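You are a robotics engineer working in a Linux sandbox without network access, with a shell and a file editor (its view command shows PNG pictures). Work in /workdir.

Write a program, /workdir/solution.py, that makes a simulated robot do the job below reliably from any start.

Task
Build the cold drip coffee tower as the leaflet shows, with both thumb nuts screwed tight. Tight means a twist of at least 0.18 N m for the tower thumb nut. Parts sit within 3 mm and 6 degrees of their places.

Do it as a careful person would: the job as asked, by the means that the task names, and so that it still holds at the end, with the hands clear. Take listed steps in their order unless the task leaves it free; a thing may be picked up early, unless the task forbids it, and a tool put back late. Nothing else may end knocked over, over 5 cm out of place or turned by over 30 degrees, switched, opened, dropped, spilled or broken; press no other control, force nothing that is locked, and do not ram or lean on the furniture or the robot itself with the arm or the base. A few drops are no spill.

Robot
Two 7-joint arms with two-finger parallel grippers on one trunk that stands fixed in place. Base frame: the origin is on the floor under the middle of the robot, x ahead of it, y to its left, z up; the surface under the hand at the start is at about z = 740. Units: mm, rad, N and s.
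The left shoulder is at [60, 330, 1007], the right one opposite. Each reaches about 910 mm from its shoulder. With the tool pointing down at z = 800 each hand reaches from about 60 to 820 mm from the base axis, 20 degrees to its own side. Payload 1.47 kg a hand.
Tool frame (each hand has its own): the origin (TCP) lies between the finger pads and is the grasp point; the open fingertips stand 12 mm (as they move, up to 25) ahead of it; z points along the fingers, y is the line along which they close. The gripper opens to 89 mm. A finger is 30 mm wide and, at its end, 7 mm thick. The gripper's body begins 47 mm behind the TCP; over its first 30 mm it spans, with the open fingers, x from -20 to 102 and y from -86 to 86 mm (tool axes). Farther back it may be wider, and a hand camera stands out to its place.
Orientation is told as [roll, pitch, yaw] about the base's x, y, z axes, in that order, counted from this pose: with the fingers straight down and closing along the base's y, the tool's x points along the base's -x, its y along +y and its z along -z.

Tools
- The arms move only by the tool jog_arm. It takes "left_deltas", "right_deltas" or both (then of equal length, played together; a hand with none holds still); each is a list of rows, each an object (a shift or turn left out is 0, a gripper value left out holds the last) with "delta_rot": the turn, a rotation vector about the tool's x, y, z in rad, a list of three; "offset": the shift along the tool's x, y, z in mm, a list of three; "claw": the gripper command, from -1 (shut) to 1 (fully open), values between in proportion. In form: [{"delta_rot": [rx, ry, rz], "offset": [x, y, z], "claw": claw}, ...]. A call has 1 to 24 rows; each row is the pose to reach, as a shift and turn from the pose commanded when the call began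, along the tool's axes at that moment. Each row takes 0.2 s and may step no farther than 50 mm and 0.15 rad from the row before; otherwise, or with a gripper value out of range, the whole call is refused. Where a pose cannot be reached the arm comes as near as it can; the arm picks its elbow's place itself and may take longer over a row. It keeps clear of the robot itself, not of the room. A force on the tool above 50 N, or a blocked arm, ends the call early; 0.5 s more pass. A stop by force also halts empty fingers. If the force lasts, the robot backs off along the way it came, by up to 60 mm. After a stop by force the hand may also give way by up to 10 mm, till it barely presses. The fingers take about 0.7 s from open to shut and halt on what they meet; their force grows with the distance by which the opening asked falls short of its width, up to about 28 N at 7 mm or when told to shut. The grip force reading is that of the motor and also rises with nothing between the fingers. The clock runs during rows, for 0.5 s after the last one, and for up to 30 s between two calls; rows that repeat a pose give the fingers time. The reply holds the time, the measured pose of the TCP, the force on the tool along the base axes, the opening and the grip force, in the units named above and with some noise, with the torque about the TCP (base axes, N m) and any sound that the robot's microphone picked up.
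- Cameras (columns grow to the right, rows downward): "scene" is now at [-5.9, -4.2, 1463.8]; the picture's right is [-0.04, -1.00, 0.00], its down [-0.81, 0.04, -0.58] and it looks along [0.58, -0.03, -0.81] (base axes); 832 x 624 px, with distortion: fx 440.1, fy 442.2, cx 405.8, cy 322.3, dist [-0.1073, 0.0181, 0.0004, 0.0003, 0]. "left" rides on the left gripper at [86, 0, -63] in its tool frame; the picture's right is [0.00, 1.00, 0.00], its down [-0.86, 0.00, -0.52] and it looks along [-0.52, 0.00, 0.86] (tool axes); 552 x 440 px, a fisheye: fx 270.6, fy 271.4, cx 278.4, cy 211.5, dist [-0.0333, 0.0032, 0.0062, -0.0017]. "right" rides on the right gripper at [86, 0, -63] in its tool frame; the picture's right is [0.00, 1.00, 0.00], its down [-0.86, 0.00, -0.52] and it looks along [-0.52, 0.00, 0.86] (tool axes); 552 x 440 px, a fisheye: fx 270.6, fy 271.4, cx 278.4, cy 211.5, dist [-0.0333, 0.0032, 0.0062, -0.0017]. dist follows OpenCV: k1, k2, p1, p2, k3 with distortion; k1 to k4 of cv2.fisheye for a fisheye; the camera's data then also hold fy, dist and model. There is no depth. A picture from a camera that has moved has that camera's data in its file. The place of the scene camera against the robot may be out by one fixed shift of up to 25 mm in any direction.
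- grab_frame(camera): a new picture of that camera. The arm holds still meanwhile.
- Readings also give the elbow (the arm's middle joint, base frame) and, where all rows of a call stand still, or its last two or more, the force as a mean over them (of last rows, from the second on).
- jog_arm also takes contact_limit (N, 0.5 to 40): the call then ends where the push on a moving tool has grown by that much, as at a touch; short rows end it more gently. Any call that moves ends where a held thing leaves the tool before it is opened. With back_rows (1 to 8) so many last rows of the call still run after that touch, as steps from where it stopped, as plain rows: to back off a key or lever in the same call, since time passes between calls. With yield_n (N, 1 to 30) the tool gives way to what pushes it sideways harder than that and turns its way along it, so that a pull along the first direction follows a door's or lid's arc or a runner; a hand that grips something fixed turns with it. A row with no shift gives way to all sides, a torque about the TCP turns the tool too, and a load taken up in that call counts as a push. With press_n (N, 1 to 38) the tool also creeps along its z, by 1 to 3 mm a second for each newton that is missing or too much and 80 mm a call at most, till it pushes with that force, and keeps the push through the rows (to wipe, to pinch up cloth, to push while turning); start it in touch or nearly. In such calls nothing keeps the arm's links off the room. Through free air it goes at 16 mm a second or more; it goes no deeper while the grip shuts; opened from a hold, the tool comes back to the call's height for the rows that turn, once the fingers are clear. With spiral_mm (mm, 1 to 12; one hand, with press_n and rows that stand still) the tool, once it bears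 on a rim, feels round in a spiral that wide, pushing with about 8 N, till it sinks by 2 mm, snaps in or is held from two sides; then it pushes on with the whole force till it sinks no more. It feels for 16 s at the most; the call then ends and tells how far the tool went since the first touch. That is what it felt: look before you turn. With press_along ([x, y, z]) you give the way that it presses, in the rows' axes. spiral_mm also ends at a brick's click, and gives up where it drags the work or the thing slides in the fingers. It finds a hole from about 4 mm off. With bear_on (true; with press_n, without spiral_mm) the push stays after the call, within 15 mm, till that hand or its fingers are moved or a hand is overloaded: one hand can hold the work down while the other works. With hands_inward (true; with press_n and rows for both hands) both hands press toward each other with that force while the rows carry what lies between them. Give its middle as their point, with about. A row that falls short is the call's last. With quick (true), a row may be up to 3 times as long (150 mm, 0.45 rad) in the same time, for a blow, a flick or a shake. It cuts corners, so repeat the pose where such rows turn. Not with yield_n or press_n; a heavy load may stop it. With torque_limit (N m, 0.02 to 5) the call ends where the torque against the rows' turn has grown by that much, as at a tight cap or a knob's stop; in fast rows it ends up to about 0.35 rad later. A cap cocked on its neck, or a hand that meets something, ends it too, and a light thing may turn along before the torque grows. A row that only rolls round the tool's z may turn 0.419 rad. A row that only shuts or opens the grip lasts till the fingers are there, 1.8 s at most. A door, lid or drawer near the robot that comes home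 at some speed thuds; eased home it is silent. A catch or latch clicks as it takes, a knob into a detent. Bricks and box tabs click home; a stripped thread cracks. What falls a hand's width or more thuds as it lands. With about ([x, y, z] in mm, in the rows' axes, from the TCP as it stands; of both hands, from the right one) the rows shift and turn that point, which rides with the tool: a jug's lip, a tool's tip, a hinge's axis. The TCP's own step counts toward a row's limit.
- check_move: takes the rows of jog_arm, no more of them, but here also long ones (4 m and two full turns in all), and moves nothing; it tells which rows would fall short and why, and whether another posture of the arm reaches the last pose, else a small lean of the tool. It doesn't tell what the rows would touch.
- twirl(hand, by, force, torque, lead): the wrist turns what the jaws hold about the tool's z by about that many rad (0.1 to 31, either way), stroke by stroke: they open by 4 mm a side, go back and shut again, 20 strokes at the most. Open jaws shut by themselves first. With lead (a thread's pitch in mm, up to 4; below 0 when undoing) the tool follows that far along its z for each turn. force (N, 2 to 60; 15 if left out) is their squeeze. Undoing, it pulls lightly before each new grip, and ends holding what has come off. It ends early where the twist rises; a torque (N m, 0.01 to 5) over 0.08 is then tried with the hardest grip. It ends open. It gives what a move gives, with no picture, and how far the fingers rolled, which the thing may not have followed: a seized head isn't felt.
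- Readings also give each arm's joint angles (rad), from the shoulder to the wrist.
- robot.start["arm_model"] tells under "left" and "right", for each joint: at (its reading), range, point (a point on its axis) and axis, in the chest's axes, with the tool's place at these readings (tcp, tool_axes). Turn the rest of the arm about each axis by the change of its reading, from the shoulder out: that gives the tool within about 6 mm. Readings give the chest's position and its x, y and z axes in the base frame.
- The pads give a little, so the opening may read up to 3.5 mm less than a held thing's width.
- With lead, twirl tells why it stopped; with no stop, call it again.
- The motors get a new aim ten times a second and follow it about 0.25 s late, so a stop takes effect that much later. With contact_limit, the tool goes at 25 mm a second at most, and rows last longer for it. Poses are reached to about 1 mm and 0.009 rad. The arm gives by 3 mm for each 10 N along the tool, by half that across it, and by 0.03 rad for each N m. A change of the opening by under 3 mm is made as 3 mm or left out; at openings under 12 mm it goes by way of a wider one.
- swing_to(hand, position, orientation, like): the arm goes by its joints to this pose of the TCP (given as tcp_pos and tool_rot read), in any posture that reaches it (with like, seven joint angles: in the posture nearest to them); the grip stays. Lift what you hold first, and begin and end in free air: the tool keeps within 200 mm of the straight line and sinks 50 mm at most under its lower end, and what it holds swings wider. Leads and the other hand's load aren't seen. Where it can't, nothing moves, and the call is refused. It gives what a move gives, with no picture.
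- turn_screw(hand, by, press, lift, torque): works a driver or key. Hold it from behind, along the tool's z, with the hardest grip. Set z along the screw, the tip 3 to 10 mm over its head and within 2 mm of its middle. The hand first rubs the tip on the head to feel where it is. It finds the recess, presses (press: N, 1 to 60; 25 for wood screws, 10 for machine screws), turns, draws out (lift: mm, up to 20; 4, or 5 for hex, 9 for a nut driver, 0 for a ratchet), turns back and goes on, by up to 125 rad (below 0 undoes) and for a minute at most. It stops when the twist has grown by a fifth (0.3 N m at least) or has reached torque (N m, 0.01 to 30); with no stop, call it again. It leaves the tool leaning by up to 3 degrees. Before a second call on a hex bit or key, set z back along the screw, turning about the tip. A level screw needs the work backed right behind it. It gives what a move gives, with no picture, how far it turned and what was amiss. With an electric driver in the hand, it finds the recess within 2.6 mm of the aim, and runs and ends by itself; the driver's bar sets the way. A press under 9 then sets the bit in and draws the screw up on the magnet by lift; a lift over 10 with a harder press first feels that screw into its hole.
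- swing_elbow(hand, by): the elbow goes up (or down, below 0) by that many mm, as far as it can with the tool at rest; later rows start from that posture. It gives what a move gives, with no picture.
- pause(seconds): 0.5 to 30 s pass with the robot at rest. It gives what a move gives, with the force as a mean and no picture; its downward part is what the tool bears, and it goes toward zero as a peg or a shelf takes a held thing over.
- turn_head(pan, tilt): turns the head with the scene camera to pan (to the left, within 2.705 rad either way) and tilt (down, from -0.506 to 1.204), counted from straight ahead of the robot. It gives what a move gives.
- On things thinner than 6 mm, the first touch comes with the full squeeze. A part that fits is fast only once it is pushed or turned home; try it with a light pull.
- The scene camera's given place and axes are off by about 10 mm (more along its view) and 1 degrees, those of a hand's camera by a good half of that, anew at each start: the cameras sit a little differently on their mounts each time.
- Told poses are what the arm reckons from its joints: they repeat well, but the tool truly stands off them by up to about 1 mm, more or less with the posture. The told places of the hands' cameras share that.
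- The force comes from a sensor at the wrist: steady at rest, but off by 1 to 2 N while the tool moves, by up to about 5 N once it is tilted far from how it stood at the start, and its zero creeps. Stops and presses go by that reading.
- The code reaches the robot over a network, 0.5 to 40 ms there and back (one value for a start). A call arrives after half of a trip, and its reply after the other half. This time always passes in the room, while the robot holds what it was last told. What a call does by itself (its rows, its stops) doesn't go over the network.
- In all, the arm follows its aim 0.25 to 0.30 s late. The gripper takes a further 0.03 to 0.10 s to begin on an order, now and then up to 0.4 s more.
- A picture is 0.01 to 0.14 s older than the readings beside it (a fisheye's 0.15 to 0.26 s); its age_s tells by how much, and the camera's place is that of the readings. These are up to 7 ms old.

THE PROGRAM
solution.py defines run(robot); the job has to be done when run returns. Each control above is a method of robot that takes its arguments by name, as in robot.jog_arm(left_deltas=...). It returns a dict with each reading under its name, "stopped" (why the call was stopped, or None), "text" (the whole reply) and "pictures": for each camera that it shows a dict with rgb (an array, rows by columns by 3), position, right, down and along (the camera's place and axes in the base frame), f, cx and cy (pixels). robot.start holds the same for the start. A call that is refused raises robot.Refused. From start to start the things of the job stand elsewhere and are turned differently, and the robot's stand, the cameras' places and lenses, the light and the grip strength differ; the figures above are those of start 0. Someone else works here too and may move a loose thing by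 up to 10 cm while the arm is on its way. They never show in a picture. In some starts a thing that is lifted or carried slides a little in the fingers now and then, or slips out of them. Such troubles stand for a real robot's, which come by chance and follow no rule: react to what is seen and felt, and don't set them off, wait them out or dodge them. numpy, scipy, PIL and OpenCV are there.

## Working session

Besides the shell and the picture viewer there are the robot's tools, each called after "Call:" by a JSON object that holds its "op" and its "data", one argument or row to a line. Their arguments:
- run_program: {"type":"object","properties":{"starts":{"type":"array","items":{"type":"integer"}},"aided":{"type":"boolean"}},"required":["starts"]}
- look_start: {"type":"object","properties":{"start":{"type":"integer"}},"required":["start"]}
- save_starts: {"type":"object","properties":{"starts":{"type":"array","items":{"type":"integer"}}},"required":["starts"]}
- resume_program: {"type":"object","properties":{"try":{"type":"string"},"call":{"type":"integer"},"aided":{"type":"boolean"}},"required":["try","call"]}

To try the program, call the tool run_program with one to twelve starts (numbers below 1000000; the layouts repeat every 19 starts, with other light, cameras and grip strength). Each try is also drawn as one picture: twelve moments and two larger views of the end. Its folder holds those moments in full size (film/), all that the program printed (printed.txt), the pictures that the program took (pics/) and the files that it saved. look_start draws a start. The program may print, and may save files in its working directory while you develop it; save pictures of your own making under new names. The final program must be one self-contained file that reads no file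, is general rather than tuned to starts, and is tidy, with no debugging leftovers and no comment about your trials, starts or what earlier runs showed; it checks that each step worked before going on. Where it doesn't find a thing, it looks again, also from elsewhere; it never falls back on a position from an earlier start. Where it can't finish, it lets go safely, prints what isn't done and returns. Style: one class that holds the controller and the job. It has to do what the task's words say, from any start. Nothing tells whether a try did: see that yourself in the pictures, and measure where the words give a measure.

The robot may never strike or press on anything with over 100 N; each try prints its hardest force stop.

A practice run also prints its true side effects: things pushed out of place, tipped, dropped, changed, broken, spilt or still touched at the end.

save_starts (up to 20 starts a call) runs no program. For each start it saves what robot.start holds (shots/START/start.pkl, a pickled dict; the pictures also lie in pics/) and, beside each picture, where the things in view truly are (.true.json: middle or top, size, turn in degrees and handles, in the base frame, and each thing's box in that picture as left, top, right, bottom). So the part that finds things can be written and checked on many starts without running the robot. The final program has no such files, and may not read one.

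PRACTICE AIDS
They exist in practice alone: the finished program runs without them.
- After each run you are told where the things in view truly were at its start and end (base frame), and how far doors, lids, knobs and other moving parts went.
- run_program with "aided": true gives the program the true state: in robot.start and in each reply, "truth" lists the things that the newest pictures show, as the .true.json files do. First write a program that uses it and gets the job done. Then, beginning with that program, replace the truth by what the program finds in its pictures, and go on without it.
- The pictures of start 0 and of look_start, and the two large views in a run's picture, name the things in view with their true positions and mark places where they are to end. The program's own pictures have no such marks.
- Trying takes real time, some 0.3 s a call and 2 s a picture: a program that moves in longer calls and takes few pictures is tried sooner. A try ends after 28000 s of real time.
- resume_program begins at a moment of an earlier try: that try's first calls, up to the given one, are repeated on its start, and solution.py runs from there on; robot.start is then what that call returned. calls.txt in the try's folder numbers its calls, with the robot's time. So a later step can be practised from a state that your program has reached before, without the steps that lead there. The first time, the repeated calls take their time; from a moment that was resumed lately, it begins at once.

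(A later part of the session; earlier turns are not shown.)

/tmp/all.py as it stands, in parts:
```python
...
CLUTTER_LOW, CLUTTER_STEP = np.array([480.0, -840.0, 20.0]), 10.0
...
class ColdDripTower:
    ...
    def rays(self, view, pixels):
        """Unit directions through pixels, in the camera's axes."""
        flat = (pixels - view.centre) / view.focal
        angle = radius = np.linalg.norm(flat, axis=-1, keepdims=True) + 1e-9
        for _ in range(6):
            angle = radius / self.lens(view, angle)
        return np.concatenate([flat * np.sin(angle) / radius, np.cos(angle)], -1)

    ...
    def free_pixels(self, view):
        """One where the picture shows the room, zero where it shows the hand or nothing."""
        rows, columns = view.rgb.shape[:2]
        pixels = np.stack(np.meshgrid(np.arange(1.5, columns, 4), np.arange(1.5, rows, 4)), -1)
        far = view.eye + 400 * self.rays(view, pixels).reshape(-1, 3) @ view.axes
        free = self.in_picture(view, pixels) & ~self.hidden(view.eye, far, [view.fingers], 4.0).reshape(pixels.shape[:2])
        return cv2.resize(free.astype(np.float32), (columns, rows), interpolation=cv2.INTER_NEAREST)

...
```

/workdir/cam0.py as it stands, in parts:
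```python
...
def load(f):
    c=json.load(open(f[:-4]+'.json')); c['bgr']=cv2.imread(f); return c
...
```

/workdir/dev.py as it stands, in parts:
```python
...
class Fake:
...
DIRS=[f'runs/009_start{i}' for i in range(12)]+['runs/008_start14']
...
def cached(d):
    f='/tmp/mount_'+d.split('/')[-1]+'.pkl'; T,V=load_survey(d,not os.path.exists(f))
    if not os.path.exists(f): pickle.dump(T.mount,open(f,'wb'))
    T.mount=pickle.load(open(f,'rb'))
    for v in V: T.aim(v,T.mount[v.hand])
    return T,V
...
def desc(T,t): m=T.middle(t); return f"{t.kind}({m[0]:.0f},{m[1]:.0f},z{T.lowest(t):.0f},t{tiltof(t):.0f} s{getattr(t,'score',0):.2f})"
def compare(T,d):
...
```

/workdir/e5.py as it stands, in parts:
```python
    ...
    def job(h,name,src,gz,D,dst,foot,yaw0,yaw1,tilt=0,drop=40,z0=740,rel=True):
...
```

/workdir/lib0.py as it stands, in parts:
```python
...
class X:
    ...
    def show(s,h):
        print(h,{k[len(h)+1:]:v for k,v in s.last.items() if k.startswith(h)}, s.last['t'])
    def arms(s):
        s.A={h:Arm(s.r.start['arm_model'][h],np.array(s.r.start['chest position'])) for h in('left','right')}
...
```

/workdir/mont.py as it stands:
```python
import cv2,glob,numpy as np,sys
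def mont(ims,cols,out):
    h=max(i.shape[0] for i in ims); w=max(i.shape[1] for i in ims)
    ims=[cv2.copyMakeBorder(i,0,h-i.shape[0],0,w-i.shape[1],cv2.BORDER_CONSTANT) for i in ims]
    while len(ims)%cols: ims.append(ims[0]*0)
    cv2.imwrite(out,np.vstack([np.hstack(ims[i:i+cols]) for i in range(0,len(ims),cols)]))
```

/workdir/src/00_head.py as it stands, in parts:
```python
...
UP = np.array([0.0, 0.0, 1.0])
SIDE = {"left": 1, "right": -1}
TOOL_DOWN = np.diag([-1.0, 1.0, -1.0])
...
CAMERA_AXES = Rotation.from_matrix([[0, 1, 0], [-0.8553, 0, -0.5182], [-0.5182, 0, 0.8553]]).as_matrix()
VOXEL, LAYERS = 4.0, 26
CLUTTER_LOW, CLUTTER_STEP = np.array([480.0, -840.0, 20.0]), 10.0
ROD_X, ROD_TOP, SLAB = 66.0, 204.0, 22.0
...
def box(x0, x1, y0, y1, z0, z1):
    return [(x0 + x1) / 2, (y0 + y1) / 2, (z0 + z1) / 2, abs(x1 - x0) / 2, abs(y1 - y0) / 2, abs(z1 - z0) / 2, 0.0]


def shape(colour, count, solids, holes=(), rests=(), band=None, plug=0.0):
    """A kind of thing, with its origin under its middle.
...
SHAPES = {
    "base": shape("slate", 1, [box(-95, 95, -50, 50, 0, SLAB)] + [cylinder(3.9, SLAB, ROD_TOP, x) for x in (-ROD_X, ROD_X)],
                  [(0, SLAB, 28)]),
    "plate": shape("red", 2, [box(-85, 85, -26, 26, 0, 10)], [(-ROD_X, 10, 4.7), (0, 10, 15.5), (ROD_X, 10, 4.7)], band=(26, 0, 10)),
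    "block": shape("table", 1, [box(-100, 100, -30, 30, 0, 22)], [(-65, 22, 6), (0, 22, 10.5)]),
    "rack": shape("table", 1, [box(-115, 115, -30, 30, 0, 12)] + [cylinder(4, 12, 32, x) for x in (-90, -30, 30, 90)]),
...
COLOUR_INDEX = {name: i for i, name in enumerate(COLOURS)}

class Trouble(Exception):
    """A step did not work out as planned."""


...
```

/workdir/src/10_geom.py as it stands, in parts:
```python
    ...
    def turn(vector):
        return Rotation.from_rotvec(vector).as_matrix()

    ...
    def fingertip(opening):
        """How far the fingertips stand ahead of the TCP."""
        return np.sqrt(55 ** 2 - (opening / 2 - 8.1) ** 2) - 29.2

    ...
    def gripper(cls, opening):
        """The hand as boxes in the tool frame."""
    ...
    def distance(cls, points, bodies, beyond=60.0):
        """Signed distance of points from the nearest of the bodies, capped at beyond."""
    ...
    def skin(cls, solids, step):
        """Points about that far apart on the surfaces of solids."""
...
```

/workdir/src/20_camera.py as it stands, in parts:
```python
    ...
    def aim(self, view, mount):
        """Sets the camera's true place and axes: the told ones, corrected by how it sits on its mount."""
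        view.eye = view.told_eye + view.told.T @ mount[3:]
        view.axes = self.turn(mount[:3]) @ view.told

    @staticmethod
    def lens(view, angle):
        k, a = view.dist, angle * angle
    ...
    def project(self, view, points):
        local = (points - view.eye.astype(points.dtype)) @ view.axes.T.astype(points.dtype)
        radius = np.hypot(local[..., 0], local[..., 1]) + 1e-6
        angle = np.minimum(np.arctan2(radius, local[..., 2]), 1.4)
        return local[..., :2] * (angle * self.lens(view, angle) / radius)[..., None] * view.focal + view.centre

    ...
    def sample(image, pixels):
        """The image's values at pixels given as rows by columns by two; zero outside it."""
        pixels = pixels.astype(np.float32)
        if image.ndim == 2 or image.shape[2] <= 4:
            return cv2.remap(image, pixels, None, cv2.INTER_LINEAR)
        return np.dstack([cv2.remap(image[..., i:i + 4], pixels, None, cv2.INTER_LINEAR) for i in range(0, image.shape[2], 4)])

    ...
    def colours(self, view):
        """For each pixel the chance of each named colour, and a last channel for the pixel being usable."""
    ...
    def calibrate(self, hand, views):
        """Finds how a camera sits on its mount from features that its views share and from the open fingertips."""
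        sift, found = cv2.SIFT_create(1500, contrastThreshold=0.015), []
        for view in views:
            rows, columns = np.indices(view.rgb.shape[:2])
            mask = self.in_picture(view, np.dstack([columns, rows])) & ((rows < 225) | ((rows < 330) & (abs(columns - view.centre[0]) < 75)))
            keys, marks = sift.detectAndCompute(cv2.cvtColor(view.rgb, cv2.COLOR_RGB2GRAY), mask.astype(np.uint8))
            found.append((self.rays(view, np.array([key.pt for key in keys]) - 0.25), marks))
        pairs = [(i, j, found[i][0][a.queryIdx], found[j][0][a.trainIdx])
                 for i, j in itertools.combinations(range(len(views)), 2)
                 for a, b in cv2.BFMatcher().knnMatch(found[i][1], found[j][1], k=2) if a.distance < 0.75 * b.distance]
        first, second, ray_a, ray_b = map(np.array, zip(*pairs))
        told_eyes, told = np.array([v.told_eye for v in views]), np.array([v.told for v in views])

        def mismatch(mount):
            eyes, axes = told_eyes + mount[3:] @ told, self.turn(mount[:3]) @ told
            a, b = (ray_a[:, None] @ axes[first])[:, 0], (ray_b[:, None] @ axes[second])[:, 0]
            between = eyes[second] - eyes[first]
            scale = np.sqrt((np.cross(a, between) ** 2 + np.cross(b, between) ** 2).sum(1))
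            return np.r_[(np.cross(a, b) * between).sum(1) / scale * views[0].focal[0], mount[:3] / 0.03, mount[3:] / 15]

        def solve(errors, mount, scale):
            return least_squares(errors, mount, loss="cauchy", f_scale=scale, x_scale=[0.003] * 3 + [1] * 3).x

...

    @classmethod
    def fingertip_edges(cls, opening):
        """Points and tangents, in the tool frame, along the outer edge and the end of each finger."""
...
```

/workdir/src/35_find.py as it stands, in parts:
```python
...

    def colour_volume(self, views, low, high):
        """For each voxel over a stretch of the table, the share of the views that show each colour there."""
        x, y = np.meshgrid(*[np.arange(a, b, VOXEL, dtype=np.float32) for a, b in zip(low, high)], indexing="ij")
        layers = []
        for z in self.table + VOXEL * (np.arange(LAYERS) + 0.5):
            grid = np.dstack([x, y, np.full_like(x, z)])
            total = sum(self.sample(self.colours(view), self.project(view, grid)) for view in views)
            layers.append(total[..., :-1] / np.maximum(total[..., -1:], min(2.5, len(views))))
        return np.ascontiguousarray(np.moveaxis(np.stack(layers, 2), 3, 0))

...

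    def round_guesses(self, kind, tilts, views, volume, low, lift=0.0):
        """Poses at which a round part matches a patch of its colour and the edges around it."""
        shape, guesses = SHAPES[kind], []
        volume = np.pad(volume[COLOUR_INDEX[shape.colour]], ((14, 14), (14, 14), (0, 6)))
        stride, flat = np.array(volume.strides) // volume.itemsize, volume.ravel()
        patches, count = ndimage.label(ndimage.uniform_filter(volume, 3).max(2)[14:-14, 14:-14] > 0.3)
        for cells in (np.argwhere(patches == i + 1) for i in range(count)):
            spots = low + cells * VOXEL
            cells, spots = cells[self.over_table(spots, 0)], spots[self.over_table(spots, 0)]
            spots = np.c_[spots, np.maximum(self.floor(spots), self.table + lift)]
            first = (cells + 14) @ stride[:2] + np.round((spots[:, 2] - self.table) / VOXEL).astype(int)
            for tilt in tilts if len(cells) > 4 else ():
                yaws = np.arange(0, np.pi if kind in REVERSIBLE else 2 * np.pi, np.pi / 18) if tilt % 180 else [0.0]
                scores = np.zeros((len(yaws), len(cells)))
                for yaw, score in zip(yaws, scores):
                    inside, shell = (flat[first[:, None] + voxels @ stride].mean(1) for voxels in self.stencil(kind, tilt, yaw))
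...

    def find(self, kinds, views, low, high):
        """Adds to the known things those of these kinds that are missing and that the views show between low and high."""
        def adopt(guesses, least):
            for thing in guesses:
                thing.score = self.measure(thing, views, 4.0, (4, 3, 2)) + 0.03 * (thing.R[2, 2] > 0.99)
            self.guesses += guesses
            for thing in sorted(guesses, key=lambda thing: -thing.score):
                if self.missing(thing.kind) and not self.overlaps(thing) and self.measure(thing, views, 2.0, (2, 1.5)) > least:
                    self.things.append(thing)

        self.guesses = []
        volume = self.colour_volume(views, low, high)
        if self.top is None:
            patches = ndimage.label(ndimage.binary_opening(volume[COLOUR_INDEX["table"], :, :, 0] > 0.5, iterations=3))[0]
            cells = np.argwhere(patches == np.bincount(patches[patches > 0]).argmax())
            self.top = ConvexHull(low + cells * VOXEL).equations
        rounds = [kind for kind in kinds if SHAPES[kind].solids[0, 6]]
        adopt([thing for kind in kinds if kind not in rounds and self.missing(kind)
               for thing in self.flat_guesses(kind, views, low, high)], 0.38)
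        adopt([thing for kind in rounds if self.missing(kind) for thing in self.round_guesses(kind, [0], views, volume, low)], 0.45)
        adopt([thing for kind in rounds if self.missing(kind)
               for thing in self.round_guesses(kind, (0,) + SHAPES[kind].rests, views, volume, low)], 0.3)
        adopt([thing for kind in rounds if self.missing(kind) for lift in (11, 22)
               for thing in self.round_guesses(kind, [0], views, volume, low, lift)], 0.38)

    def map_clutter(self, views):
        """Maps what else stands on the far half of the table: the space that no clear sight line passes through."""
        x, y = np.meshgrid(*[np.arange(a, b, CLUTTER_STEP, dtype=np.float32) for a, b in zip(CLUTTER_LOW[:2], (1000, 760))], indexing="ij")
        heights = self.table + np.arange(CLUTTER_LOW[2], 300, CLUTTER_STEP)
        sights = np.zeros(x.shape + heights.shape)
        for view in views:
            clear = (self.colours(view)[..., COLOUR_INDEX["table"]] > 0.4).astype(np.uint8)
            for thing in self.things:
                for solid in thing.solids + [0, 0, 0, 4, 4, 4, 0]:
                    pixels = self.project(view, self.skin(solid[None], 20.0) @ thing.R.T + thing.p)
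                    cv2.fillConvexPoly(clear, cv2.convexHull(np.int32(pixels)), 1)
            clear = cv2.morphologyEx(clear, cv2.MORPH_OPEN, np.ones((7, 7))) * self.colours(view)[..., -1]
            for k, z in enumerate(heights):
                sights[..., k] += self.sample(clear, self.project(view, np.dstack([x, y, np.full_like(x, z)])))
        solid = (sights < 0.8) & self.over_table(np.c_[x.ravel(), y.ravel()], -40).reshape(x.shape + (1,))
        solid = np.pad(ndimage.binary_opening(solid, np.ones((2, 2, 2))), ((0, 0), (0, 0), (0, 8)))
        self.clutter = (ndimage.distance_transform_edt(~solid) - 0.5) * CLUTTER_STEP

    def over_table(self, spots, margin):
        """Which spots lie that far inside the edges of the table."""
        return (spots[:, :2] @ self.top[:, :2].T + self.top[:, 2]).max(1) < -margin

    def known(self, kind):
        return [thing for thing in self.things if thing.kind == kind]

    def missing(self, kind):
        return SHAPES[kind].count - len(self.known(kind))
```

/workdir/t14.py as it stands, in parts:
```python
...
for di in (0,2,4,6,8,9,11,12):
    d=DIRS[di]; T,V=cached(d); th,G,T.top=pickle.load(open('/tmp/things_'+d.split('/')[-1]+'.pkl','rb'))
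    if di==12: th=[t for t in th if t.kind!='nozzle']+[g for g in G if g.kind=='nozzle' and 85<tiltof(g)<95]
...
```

View /tmp/m.png

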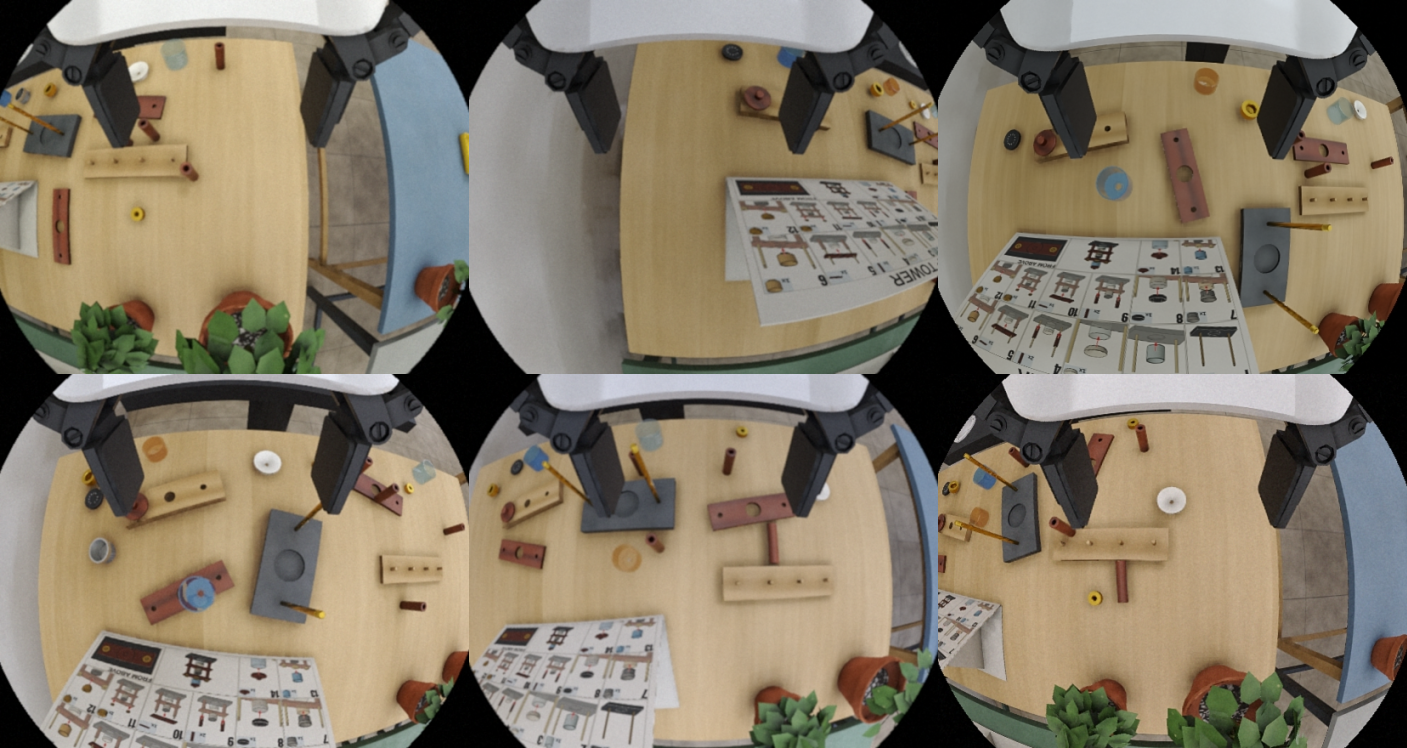

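```bash
cd /workdir && cat > t18.py <<'EOF'
from dev import *
ims=[]
for di in (0,3,7,10,1,6):
    d=DIRS[di]; T,V=cached(d); n=d.split('/')[-1]; C=np.load('/tmp/clutter_'+n+'.npy')
    sift=cv2.SIFT_create(1500,contrastThreshold=0.015); F=[]
    for v in V:
        k,m=sift.detectAndCompute(cv2.cvtColor(v.rgb,cv2.COLOR_RGB2GRAY),T.free_pixels(v).astype(np.uint8)); F.append((T.rays(v,np.array([a.pt for a in k])-0.25)@v.axes,m))
    P=[]
    for i,j in itertools.combinations(range(16),2):
        M=[a for a,b in cv2.BFMatcher().knnMatch(F[i][1],F[j][1],k=2) if a.distance<0.8*b.distance]
        if not M or V[i].hand!=V[j].hand: continue
        a=F[i][0][[m.queryIdx for m in M]]; b=F[j][0][[m.trainIdx for m in M]]; nn=np.cross(a,b); w=V[j].eye-V[i].eye; s2=(nn**2).sum(1)
        t=(np.cross(w,b)*nn).sum(1)/s2; ok=(np.abs(nn@w)/np.sqrt(s2)<1.5)&(s2>0.02)&(t>50); P.append(V[i].eye+a[ok]*t[ok,None])
    P=np.vstack(P); I=np.round((P-CLUTTER_LOW-[0,0,740])/10).astype(int); ok=(I>=0).all(1)&(I<C.shape).all(1); P,I=P[ok],I[ok]; P=P[C[tuple(I.T)]<5]
    im=np.full((330,660,3),255,np.uint8)
    for p in P: cv2.circle(im,(int(330-p[1]*.4),int((1000-p[0])*.4)),2,cv2.applyColorMap(np.uint8([[(p[2]-740)*255/300]]),cv2.COLORMAP_JET)[0,0].tolist(),-1)
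    L=P[(P[:,1]<50)&(P[:,1]>-560)]; print(n,len(P),len(L),np.percentile(L[:,2],[5,50,95,100]))
    best=None
    for _ in range(300):
        q=L[np.random.choice(len(L),3,False)]; m=np.cross(q[1]-q[0],q[2]-q[0]); m/=np.linalg.norm(m)+1e-9; inl=np.abs((L-q[0])@m)<4
        if best is None or inl.sum()>best[0].sum(): best=inl,m
    print('   plane',best[0].sum(),best[1],L[best[0]].min(0),L[best[0]].max(0))
    ims.append(im[:200])
mont(ims,2,'/tmp/m.png')
EOF
python3 t18.py
```

```text
009_start0 1748 1741 [765.93 857.99 917.82 950.24]
   plane 1642 [-0.87  0.01  0.5 ] [ 721.34 -527.25  755.18] [ 833.7  -128.06  950.24]
009_start3 1440 1440 [764.95 857.01 926.8  948.46]
   plane 1371 [ 0.86  0.01 -0.5 ] [ 709.12 -464.82  755.1 ] [823.22 -74.86 948.46]
009_start7 1578 1562 [ 767.66  873.08  988.   1007.32]
   plane 1504 [-0.87 -0.01  0.5 ] [ 575.09 -412.21  755.01] [ 720.25   -8.88 1007.32]
009_start10 1274 1271 [771.97 847.45 893.51 920.1 ]
   plane 1189 [ 0.86 -0.1  -0.5 ] [ 776.55 -409.85  755.27] [901.49  -1.87 920.1 ]
009_start1 1023 1003 [757.45 832.41 896.56 952.24]
   plane 961 [-0.85 -0.18  0.5 ] [ 755.38 -555.92  755.  ] [ 911.4  -236.26  927.33]
009_start6 495 495 [756.47 780.48 816.92 874.16]
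   plane 444 [ 0.86  0.06 -0.51] [ 893.14 -481.69  755.05] [ 934.93 -112.37  822.18]
```

View /tmp/m.png

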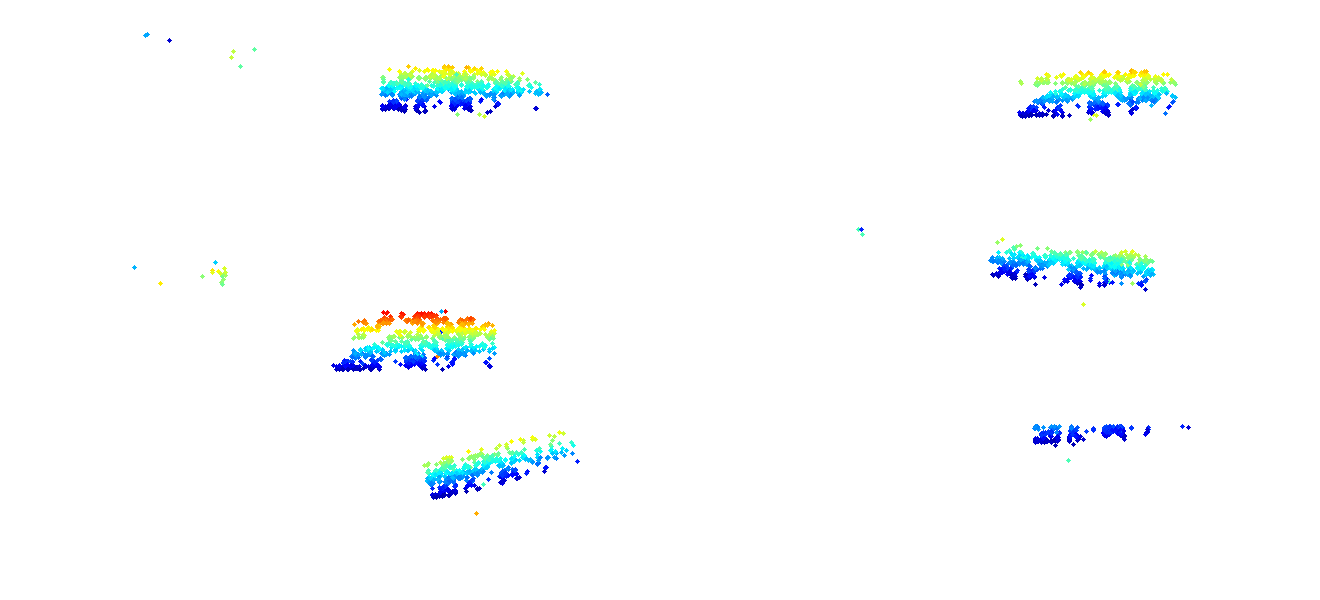

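```bash
cd /workdir && python3 - <<'EOF'
s=open('src/20_camera.py').read()
s=s.replace("""        for view in views:
            self.aim(view, mount)

""","""        for view in views:
            self.aim(view, mount)
        eyes, axes = np.array([v.eye for v in views]), np.array([v.axes for v in views])
        a, b, between = (ray_a[:, None] @ axes[first])[:, 0], (ray_b[:, None] @ axes[second])[:, 0], eyes[second] - eyes[first]
        across = np.cross(a, b)
        depth = (np.cross(between, b) * across).sum(1) / ((across ** 2).sum(1) + 1e-9)
        self.features = np.vstack([self.features, (eyes[first] + a * depth[:, None])[np.abs(mismatch(mount)[:-6]) < 1.5]])

""")
open('src/20_camera.py','w').write(s)
s=open('src/35_find.py').read()
i=s.index("    def map_clutter"); j=s.index("    def over_table")
s=s[:i]+'''    def map_clutter(self, views):
        """Maps what else stands on the table: the space around its foot that no clear sight line passes through."""
        voxels = np.float32(CLUTTER_LOW + self.table * UP + CLUTTER_STEP * np.moveaxis(np.mgrid[:60, :168, :28], 0, -1))
        sights = np.zeros(voxels.shape[:3])
        for view in views:
            clear = (self.colours(view)[..., COLOUR_INDEX["table"]] > 0.4).astype(np.uint8)
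            for thing in self.things:
                for solid in thing.solids + [0, 0, 0, 4, 4, 4, 0]:
                    pixels = self.project(view, self.skin(solid[None], 20.0) @ thing.R.T + thing.p)
                    cv2.fillConvexPoly(clear, cv2.convexHull(np.int32(pixels)), 1)
            clear = cv2.morphologyEx(clear, cv2.MORPH_OPEN, np.ones((7, 7))) * self.colours(view)[..., -1]
            sights += self.sample(clear, self.project(view, voxels.reshape(len(voxels), -1, 3))).reshape(sights.shape)
        solid = sights < 0.8
        feet = solid[..., :2].all(2) & self.over_table(voxels[:, :, 0].reshape(-1, 3), 25).reshape(solid.shape[:2])
        solid &= (ndimage.distance_transform_edt(~ndimage.binary_opening(feet, np.ones((3, 3)))) * CLUTTER_STEP < 90)[..., None]
        solid &= ~self.before_leaflet(voxels)
        solid = np.pad(ndimage.binary_opening(solid, np.ones((2, 2, 2))), ((0, 0), (0, 0), (0, 8)))
        if solid.any():
            self.clutter = (ndimage.distance_transform_edt(~solid) - 0.5) * CLUTTER_STEP

    def before_leaflet(self, points):
        """Which points lie in front of the leaflet: the plane that holds most of the features above the table."""
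        marks = self.features[(np.abs(self.features - [750, 0, self.table + 170]) < [300, 700, 150]).all(1)]
        on_plane = np.zeros(len(marks), bool)
        for a, b, c in marks[np.random.default_rng(0).integers(len(marks), size=(300, 3))] if len(marks) else ():
            trial = np.cross(b - a, c - a)
            if abs(trial[0]) > 0.6 * np.linalg.norm(trial):
                trial /= -np.sign(trial[0]) * np.linalg.norm(trial)
                if (np.abs((marks - a) @ trial) < 4).sum() > on_plane.sum():
                    on_plane, origin, normal = np.abs((marks - a) @ trial) < 4, a, trial
        if on_plane.sum() < 60:
            return np.zeros(points.shape[:-1], bool)
        return ((points - origin) @ normal > 4) & (np.abs(points[..., 1] - np.median(marks[on_plane, 1])) < 340)

'''+s[j:]
s=s.replace("        self.guesses = []\n","").replace("            self.guesses += guesses\n","")
s=s.replace("def find(self, kinds, views, low, high):","def find(self, views):").replace("Adds to the known things those of these kinds that are missing and that the views show between low and high.","Adds to the known things those that are missing and that the views show.")
s=s.replace("rounds = [kind for kind in kinds if SHAPES","rounds = [kind for kind in SHAPES if SHAPES").replace("for kind in kinds if kind not in rounds","for kind in SHAPES if kind not in rounds")
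s=s.replace("views, low, high)","views)").replace("views, volume, low","views, volume").replace("zip(low, high)","zip(*AREA)").replace("low + cells","AREA[0] + cells").replace("over a stretch of the table","over the table")
open('src/35_find.py','w').write(s)
s=open('src/00_head.py').read()
s=s.replace("VOXEL, LAYERS =","AREA = np.array([[200.0, -760.0], [960.0, 700.0]])\nVOXEL, LAYERS =").replace("np.array([480.0, -840.0, 20.0])","np.array([460.0, -840.0, 20.0])")
s=s[:s.index("class Trouble")]+'''# The steps of the leaflet after the base: part, height of its foot above the table, and places along the base.
STEPS = (("beaker", 16, (0,)), ("funnel", 65, (0,)), ("post", 22, (-ROD_X, ROD_X)), ("plate", 97, (0,)),
         ("cup", 99, (0,)), ("basket", 114, (0,)), ("spreader", 145, (0,)), ("post", 107, (-ROD_X, ROD_X)),
         ("plate", 182, (0,)), ("nut", 192, (-ROD_X, ROD_X)), ("nozzle", 174, (0,)), ("flask", 195, (0,)), ("lid", 251, (0,)))
ON_RODS = ("post", "plate", "nut")
THREAD_PITCH, THREAD_LENGTH, NUT_TORQUE = 1.25, 7.0, 0.25

# Poses of the tool are x, y, z, yaw, tilt and roll. These are the left hand's, with z above the table.
PARK = (300, 400, 360, np.pi, 0, 0)
SURVEY = [(x, y, 320, np.pi + yaw, tilt, 0) for x, y, yaw, tilt in (
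    (360, 470, 0, -0.25), (590, 470, 0, -0.45), (480, 300, 1.5, 0), (620, 150, 0, -0.45),
    (470, 200, -1.5, -0.1), (450, 300, -2.7, -0.1), (450, 250, -1.2, -0.5), (360, 120, 0, -0.25))]
FULLY_OPEN = 89.0


class Trouble(Exception):
    """A step did not work out as planned."""


class ColdDripTower:
    """The controller and the job."""

    def __init__(self, robot):
        self.robot = robot
        self.reading = robot.start
        self.arms = {hand: self.arm_model(robot.start["arm_model"][hand], robot.start["chest position"]) for hand in SIDE}
        self.mount = {hand: np.zeros(6) for hand in SIDE}
        self.table = 740.0
        self.top = self.clutter = self.load = None
        self.features = np.zeros((0, 3))
        self.things = []
        self.stencils, self.skins = {}, {}

'''
open('src/00_head.py','w').write(s)
s=open('src/10_geom.py').read()
i=s.index("    @classmethod\n    def attitude"); j=s.index("    @staticmethod\n    def thing")
s=s[:i]+s[j:]
open('src/10_geom.py','w').write(s)
EOF
cat > src/40_arm.py <<'EOF'
    # ------------------------------------------------------------------ poses and joints

    @staticmethod
    def axes(poses):
        """Tool axes of poses. The camera looks toward yaw, and a positive tilt leans the fingers that way too."""
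        return Rotation.from_euler("ZXY", np.asarray(poses)[..., [3, 5, 4]] * [1, 1, -1]).as_matrix() @ TOOL_DOWN

    def bearing(self, hand, points):
        offset = points[..., :2] - self.arms[hand].points[0, :2]
        return np.arctan2(offset[..., 1], offset[..., 0])

    def pose_of(self, hand, p, R):
        """Poses from places and axes, with the yaw counted so that turning between two of them avoids the wrist's stop."""
        yaw, roll, pitch = Rotation.from_matrix(R @ TOOL_DOWN).as_euler("ZXY").T
        yaw = self.bearing(hand, p) + (yaw - self.bearing(hand, p)) % (2 * np.pi)
        return np.concatenate([p, np.stack([yaw, -pitch, roll], -1)], -1)

    def pose(self, hand):
        """The measured pose of a hand."""
        R = Rotation.from_euler("xyz", self.reading[hand + "_tool_rot"]).as_matrix() @ TOOL_DOWN
        return self.pose_of(hand, np.array(self.reading[hand + "_tcp_pos"], float), R)

    def sided(self, hand, pose):
        """A pose given for the left hand and above the table, for this hand."""
        x, y, z, yaw, tilt, roll = pose
        return np.array([x, y * SIDE[hand], self.table + z, np.pi + (yaw - np.pi) * SIDE[hand], tilt, roll])

    @staticmethod
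    def raised(poses, by):
        return poses + np.multiply.outer(by, [0, 0, 1, 0, 0, 0])

    @staticmethod
    def between(path, step, angle):
        """Poses along straight lines through the poses of a path, without its first."""
        poses = []
        for a, b in zip(path, path[1:]):
            count = max(1, int(np.ceil(max(np.linalg.norm((b - a)[:3]) / step, np.linalg.norm((b - a)[3:]) / angle))))
            poses += [a + (b - a) * (i + 1) / count for i in range(count)]
        return np.array(poses)

    @staticmethod
    def arm_model(model, chest):
        axes = np.array(model["axis"], float)
        return Record(at=np.array(model["at"]), limits=np.array(model["range"]).T, points=np.add(model["point"], chest),
                      axes=axes / np.linalg.norm(axes, axis=1, keepdims=True), tcp=np.add(model["tcp"], chest),
                      R=Rotation.from_matrix(np.transpose(model["tool_axes"])).as_matrix())

    def forward(self, hand, joints):
        """For rows of joint angles the tool's place and axes, and the places and axes of the joints."""
        arm, points, axes = self.arms[hand], [], []
        R, shift = np.tile(np.eye(3), (len(joints), 1, 1)), np.zeros((len(joints), 3))
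        for point, axis, angles in zip(arm.points, arm.axes, (joints - arm.at).T):
            points.append(R @ point + shift)
            axes.append(R @ axis)
            R = R @ self.turn(np.outer(angles, axis))
            shift = points[-1] - R @ point
        return R @ arm.tcp + shift, R @ arm.R, np.stack(points, 1), np.stack(axes, 1)

    def inverse(self, hand, poses):
        """Joint angles for poses, with the elbow up, and whether they reach these poses."""
        arm, wanted = self.arms[hand], self.axes(poses)
        joints = np.tile([0, 0.3, 0, 1.7, 0, 1.1, 0], (len(poses), 1))
        joints[:, 0] = self.bearing(hand, poses) * arm.axes[0, 2]
        for i in range(32):
            p, R, points, axes = self.forward(hand, joints)
            error = np.c_[(poses[:, :3] - p) / 300, Rotation.from_matrix(wanted @ R.transpose(0, 2, 1)).as_rotvec()]
            jacobian = np.concatenate([np.cross(axes, p[:, None] - points) / 300, axes], 2)
            drift = -joints * [0, 0, 0.5, 0, 0.1, 0, 0] * (i < 24)
            rest = error - (drift[:, None] @ jacobian)[:, 0]
            step = drift + (jacobian @ np.linalg.solve(jacobian.transpose(0, 2, 1) @ jacobian + 1e-3 * np.eye(6), rest[..., None]))[..., 0]
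            joints += step * 0.4 / np.maximum(np.abs(step).max(1, keepdims=True), 0.4)
            joints[:, 6] = (joints[:, 6] + np.pi) % (2 * np.pi) - np.pi
            joints[:, :6] = np.clip(joints[:, :6], arm.limits[0, :6] + 0.08, arm.limits[1, :6] - 0.08)
        return joints, np.linalg.norm(error, axis=1) < 0.003

    def strain(self, hand, poses, bodies):
        """How awkward poses are for an arm; infinite where it can't take them or its links come near the bodies."""
        joints, reached = self.inverse(hand, poses)
        points = self.forward(hand, joints)[2]
        elbow, wrist, flange = points[:, 3], points[:, 5], poses[:, :3] - 200 * self.axes(poses)[:, :, 2]
        links = np.stack([elbow + (wrist - elbow) * share for share in (0.4, 0.6, 0.8, 1)] + [(wrist + flange) / 2], 1)
        stretch = np.linalg.norm(wrist - self.arms[hand].points[1], axis=1)
        fine = reached & (np.abs(joints[:, 6]) < 2.9) & (self.gap(links, bodies, 80.0).min(1) > 62) & (stretch < LONGEST_STRETCH)
        strain = (np.maximum(np.abs(joints[:, 6]) - 1.5, 0) ** 2 / 2 + np.maximum(0.4 - np.abs(joints[:, 5]), 0) * 2
                  + np.abs(joints[:, 4]) * 0.3 + np.abs(joints[:, 2]) + np.maximum(stretch - LONGEST_STRETCH + 20, 0) / 25)
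        return np.where(fine, strain, np.inf)

    # ------------------------------------------------------------------ room to move

    def gap(self, points, bodies, beyond):
        """Distance of points from the bodies, the table, the clutter and the walls that may stand beside the table."""
        gap = np.minimum(self.distance(points, bodies, beyond), points[..., 2] - self.table)
        if self.top is not None:
            for edge in self.top[np.abs(self.top[:, 1]) > 0.95]:
                gap = np.minimum(gap, 95 - points[..., :2] @ edge[:2] - edge[2])
        if self.clutter is not None:
            index = (points - CLUTTER_LOW - self.table * UP).reshape(-1, 3).T / CLUTTER_STEP
            gap = np.minimum(gap, ndimage.map_coordinates(self.clutter, index, order=1, mode="nearest").reshape(gap.shape) - 3)
        return gap

    def room(self, poses, opening, bodies, load=None):
        """For each pose the room that the hand and its load have to spare, and the same without the fingertips."""
        opening = round(opening)
        if opening not in self.skins:
            solids = self.gripper(opening)
            self.skins[opening] = np.vstack([self.skin(solids[:9], 9.0), self.skin(solids[9:], 6.0)])
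        points = self.skins[opening]
        tips = points[:, 2] > self.fingertip(opening) - 11
        if load is not None:
            carried = self.skin(load.thing.solids, 9.0) @ load.R.T + load.p
            points, tips = np.vstack([points, carried]), np.r_[tips, np.ones(len(carried), bool)]
        spare = self.gap(points @ self.axes(poses).transpose(0, 2, 1) + poses[:, None, :3], bodies, 30.0) - np.where(tips, 1.2, 4.0)
        return spare.min(1), spare[:, ~tips].min(1)

    def obstacles(self, hand, but=None):
        """The known things and the other hand, as it stands when parked."""
        park = self.sided(self.other(hand), PARK)
        parked = Record(solids=np.array([box(-70, 120, -95, 95, -420, 20)]), p=park[:3], R=self.axes(park))
        return [thing for thing in self.things if thing is not but] + [parked]

    @staticmethod
    def other(hand):
        return "right" if hand == "left" else "left"

    def route(self, hand, start, end, opening, bodies, load=None):
        """The lowest free way between two poses as the list of its corners, without the start; or None."""
        def lifted(pose, height, pull):
            bearing = self.bearing(hand, pose)
            return np.r_[pose[:2] - pull * np.array([np.cos(bearing), np.sin(bearing)]), max(height, pose[2]), pose[3:]]

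        heights = [0] + [h for h in self.table + np.arange(130, 411, 35) if h > min(start[2], end[2])]
        for pulls, height in itertools.product(((0, 0), (0, 70), (70, 0), (70, 70), (150, 150)), heights):
            path = [start, lifted(start, height, pulls[0]), lifted(end, height, pulls[1]), end]
            across = np.vstack([path[1], self.between(path[1:3], 20, 0.14)])
            if (self.room(across, opening, bodies, load)[0].min() > 12
                    and self.room(self.between(path[:2], 15, 1), opening, bodies, load)[0].min() > -1
                    and self.room(self.between(path[2:], 15, 1), opening, bodies, load)[0].min() > -1
                    and np.isfinite(self.strain(hand, self.between(path, 40, 0.3)[1:], bodies)).all()):
                return [b for a, b in zip(path, path[1:]) if np.abs(a - b).max() > 1e-6] or [end]
        return None

    # ------------------------------------------------------------------ moving

    def rows(self, origin, poses):
        R = self.axes(origin)
        turns = Rotation.from_matrix(R.T @ self.axes(poses)).as_rotvec()
        return [{"offset": offset.tolist(), "delta_rot": turn.tolist()} for offset, turn in zip((poses[:, :3] - origin[:3]) @ R, turns)]

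    def can_follow(self, hand, path):
        """Asks the robot whether the arm would get through the corners of a path from where it is."""
        start = self.pose(hand)
        try:
            reply = self.robot.check_move(**{hand + "_deltas": self.rows(start, self.between([start] + path, 1000, 1.0))})
        except self.robot.Refused:
            return False
        return "would fall short" not in reply["text"]

    def note(self, reply):
        """Takes a reply's readings over, and moves what is held along with the tool."""
        self.reading = reply
        if self.load is not None:
            pose = self.pose(self.load.hand)
            self.load.thing.p, self.load.thing.R = pose[:3] + self.axes(pose) @ self.load.p, self.axes(pose) @ self.load.R

    def width(self, hand):
        return self.reading[hand + "_grip_width"]

    def go(self, hand, path, step=40.0, opening=None, touch=None):
        """Moves a hand through the corners of a path. With touch it stops at that force, and tells whether it did."""
        origin, poses = self.pose(hand), []
        path = [np.array(pose, float) for pose in path]
        if abs(path[0][3] - origin[3]) > 2 * np.pi - 0.05:
            origin[3] += np.sign(path[0][3] - origin[3]) * 2 * np.pi
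        for leg in zip([origin] + path, path):
            poses += list(self.between(leg, step, 0.13)) + [leg[1]] * (1 if touch else 2)
        for chunk in np.array_split(poses, -(-len(poses) // 24)):
            rows = self.rows(origin, chunk)
            if opening is not None:
                rows[0]["claw"] = min(2 * opening / FULLY_OPEN - 1, 1.0)
            self.note(self.robot.jog_arm(**{hand + "_deltas": rows}, **({"contact_limit": touch} if touch else {})))
            if self.load is not None and not self.holds():
                raise Trouble(f"the {self.load.thing.kind} slipped out of the fingers")
            if self.reading["stopped"]:
                if touch:
                    return True
                raise Trouble(f"a move was stopped: {self.reading['stopped']}")
            origin, reached = chunk[-1], self.pose(hand)
            if np.linalg.norm((reached - origin)[:3]) > 8 or Rotation.from_matrix(self.axes(reached).T @ self.axes(origin)).magnitude() > 0.06:
                raise Trouble(f"the {hand} arm fell short of a pose")
        return False

    def set_fingers(self, hand, opening):
        row = {"claw": min(2 * opening / FULLY_OPEN - 1, 1.0)}
        self.note(self.robot.jog_arm(**{hand + "_deltas": [row, row]}))

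    def holds(self):
        """Whether the fingers still stand at the width of their load."""
        return -4.0 < self.width(self.load.hand) - 2 * SHAPES[self.load.thing.kind].band[0] < 2.5

    def travel(self, hand, end, opening=None):
        """Takes a hand and its load to a pose by a free way."""
        bodies = self.obstacles(hand, self.load and self.load.thing)
        path = self.route(hand, self.pose(hand), end, max(self.width(hand), opening or 0), bodies, self.load)
        if path is None:
            raise Trouble(f"there is no free way for the {hand} hand")
        self.go(hand, path, 30.0 if self.load else 45.0, opening)

    def swing(self, hand, pose):
        """Takes an arm to a pose in free air by its joints, into the posture that the planning assumes."""
        angles = Rotation.from_matrix(self.axes(pose) @ TOOL_DOWN).as_euler("xyz")
        joints = self.inverse(hand, pose[None])[0][0]
        self.note(self.robot.swing_to(hand=hand, position=pose[:3].tolist(), orientation=angles.tolist(), like=joints.tolist()))

    def park(self, hand):
        park = self.sided(hand, PARK)
        if np.abs(self.pose(hand) - park).max() > 3:
            self.travel(hand, park)
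            self.swing(hand, park)

    def look(self, hand):
        return self.view(hand, self.robot.grab_frame(camera=hand)["pictures"][hand], self.width(hand))

EOF
python3 - <<'EOF'
s=open('/workdir/src/00_head.py').read()
s=s.replace("FULLY_OPEN = 89.0","FULLY_OPEN, LONGEST_STRETCH = 89.0, 640.0")
open('/workdir/src/00_head.py','w').write(s)
EOF
rm /tmp/mount_*; python3 - <<'EOF'
s=open('/workdir/dev.py').read()
s=s.replace("pickle.dump(T.mount,","pickle.dump((T.mount,T.features),").replace("T.mount=pickle.load","T.mount,T.features=pickle.load")
s+='''
def world(d):
    T=ColdDripTower(Fake(int(d.split('start')[-1]))); T.things,T.top,T.clutter=pickle.load(open('/tmp/things_'+d.split('/')[-1]+'.pkl','rb')); return T
'''
open('/workdir/dev.py','w').write(s)
EOF
cat > t8.py <<'EOF'
from dev import *
for d in [DIRS[int(a)] for a in sys.argv[1:]] or DIRS:
    T,V=cached(d); t0=time.time()
    T.find(V); T.map_clutter(V)
    msg,extra=compare(T,d); w=min(T.things,key=lambda t:t.score)
    print(d[9:],f'{time.time()-t0:.0f}s',msg,[desc(T,x) for x in extra if x.kind not in('rack','block','nut')],[k for k in SHAPES if T.missing(k)],'worst',desc(T,w),flush=True)
    pickle.dump((T.things,T.top,T.clutter),open('/tmp/things_'+d.split('/')[-1]+'.pkl','wb'))
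EOF
cat > t17.py <<'EOF'
from dev import *
ims=[]
for d in DIRS[:12]:
    n=d.split('/')[-1]; T=world(d); C=T.clutter<0
    low=np.where(C.any(2),C.argmax(2)*10+20,999); im=np.zeros((86,168,3),np.uint8)+255
    col=cv2.applyColorMap(np.clip(255-low*255/300,0,255).astype(np.uint8),cv2.COLORMAP_JET); col[low>900]=255; im[26:]=col
    im=cv2.resize(im,None,fx=3,fy=3,interpolation=cv2.INTER_NEAREST)
    for t in T.things:
        for p in T.skin(t.solids,6)@t.R.T+t.p: cv2.circle(im,(int((p[1]+845)*.3),int((p[0]-195)*.3)),0,(0,0,0),-1)
    x,y=np.meshgrid(np.arange(258)/.3+195,np.arange(504)/.3-845,indexing='ij'); m=T.over_table(np.c_[x.ravel(),y.ravel()],0).reshape(x.shape).astype(np.uint8)
    im[cv2.morphologyEx(m,cv2.MORPH_GRADIENT,np.ones((2,2)))>0]=(255,0,255)
    im=cv2.rotate(im,cv2.ROTATE_180); cv2.putText(im,n[9:],(2,230),0,0.5,(0,0,255),1); ims.append(im)
mont(ims,3,'/tmp/m.png')
EOF
export OMP_NUM_THREADS=1; python3 t8.py 0 1 2 3 4 5 6 > /tmp/a.txt & python3 t8.py 7 8 9 10 11 12 >/tmp/b.txt; wait; cat /tmp/a.txt /tmp/b.txt | cut -c1-100; python3 t17.py; python3 - <<'EOF'
from dev import *
T=world(DIRS[0]); a=T.arms['right']; print(a.limits, a.points)
for z in (770,990,1060):
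  P=np.array([[60+r,-330,z,np.pi,0,0] for r in range(640,760,10)],float); q,ok=T.inverse('right',P); pts=T.forward('right',q)[2]
  print(z,[(int(p[0]-60),int(np.linalg.norm(w[5]-a.points[1])),round(float(j[3]),2)) for p,w,j,o in zip(P,pts,q,ok) if o][-4:])
EOF
```

```text
start0 28s [] [] [] worst cup(350,-114,z741,t0 s0.49)
start1 27s [] [] [] worst beaker(741,-90,z741,t0 s0.53)
start2 29s [] [] [] worst beaker(533,249,z739,t0 s0.44)
start3 29s [] [] [] worst beaker(428,259,z740,t0 s0.45)
start4 30s [] [] [] worst beaker(355,41,z741,t0 s0.37)
start5 31s [] [] [] worst beaker(558,214,z740,t0 s0.44)
start6 29s [] [] [] worst beaker(772,-67,z740,t0 s0.46)
start7 33s [] [] [] worst beaker(305,354,z739,t0 s0.40)
start8 31s [] [] [] worst beaker(429,434,z739,t0 s0.46)
start9 35s [] [] [] worst flask(344,-326,z740,t0 s0.45)
start10 28s [] [] [] worst beaker(384,363,z739,t0 s0.42)
start11 41s [] [] [] worst beaker(317,181,z740,t0 s0.43)
start14 37s [] [] [] worst nozzle(500,-84,z739,t89 s0.39)
[[-3.05 -2.02 -3.05 -0.05 -3.05 -1.66 -3.05]
 [ 3.05  2.06  3.05  3.16  3.05  3.11  3.05]] [[  60.  -330.  1006.9]
 [  60.  -330.  1006.9]
 [  29.  -490.9 1249.8]
 [  71.8 -468.3 1270.2]
 [ 354.1 -262.  1302.9]
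 [ 354.1 -262.  1302.9]
 [ 411.2 -211.9 1205.9]]
770 [(690, 614, 1.06), (700, 624, 0.96), (710, 634, 0.83), (720, 644, 0.64)]
990 [(650, 618, 1.02), (660, 627, 0.91), (670, 636, 0.78), (680, 646, 0.58)]
1060 [(640, 638, 0.75), (650, 647, 0.52)]
```

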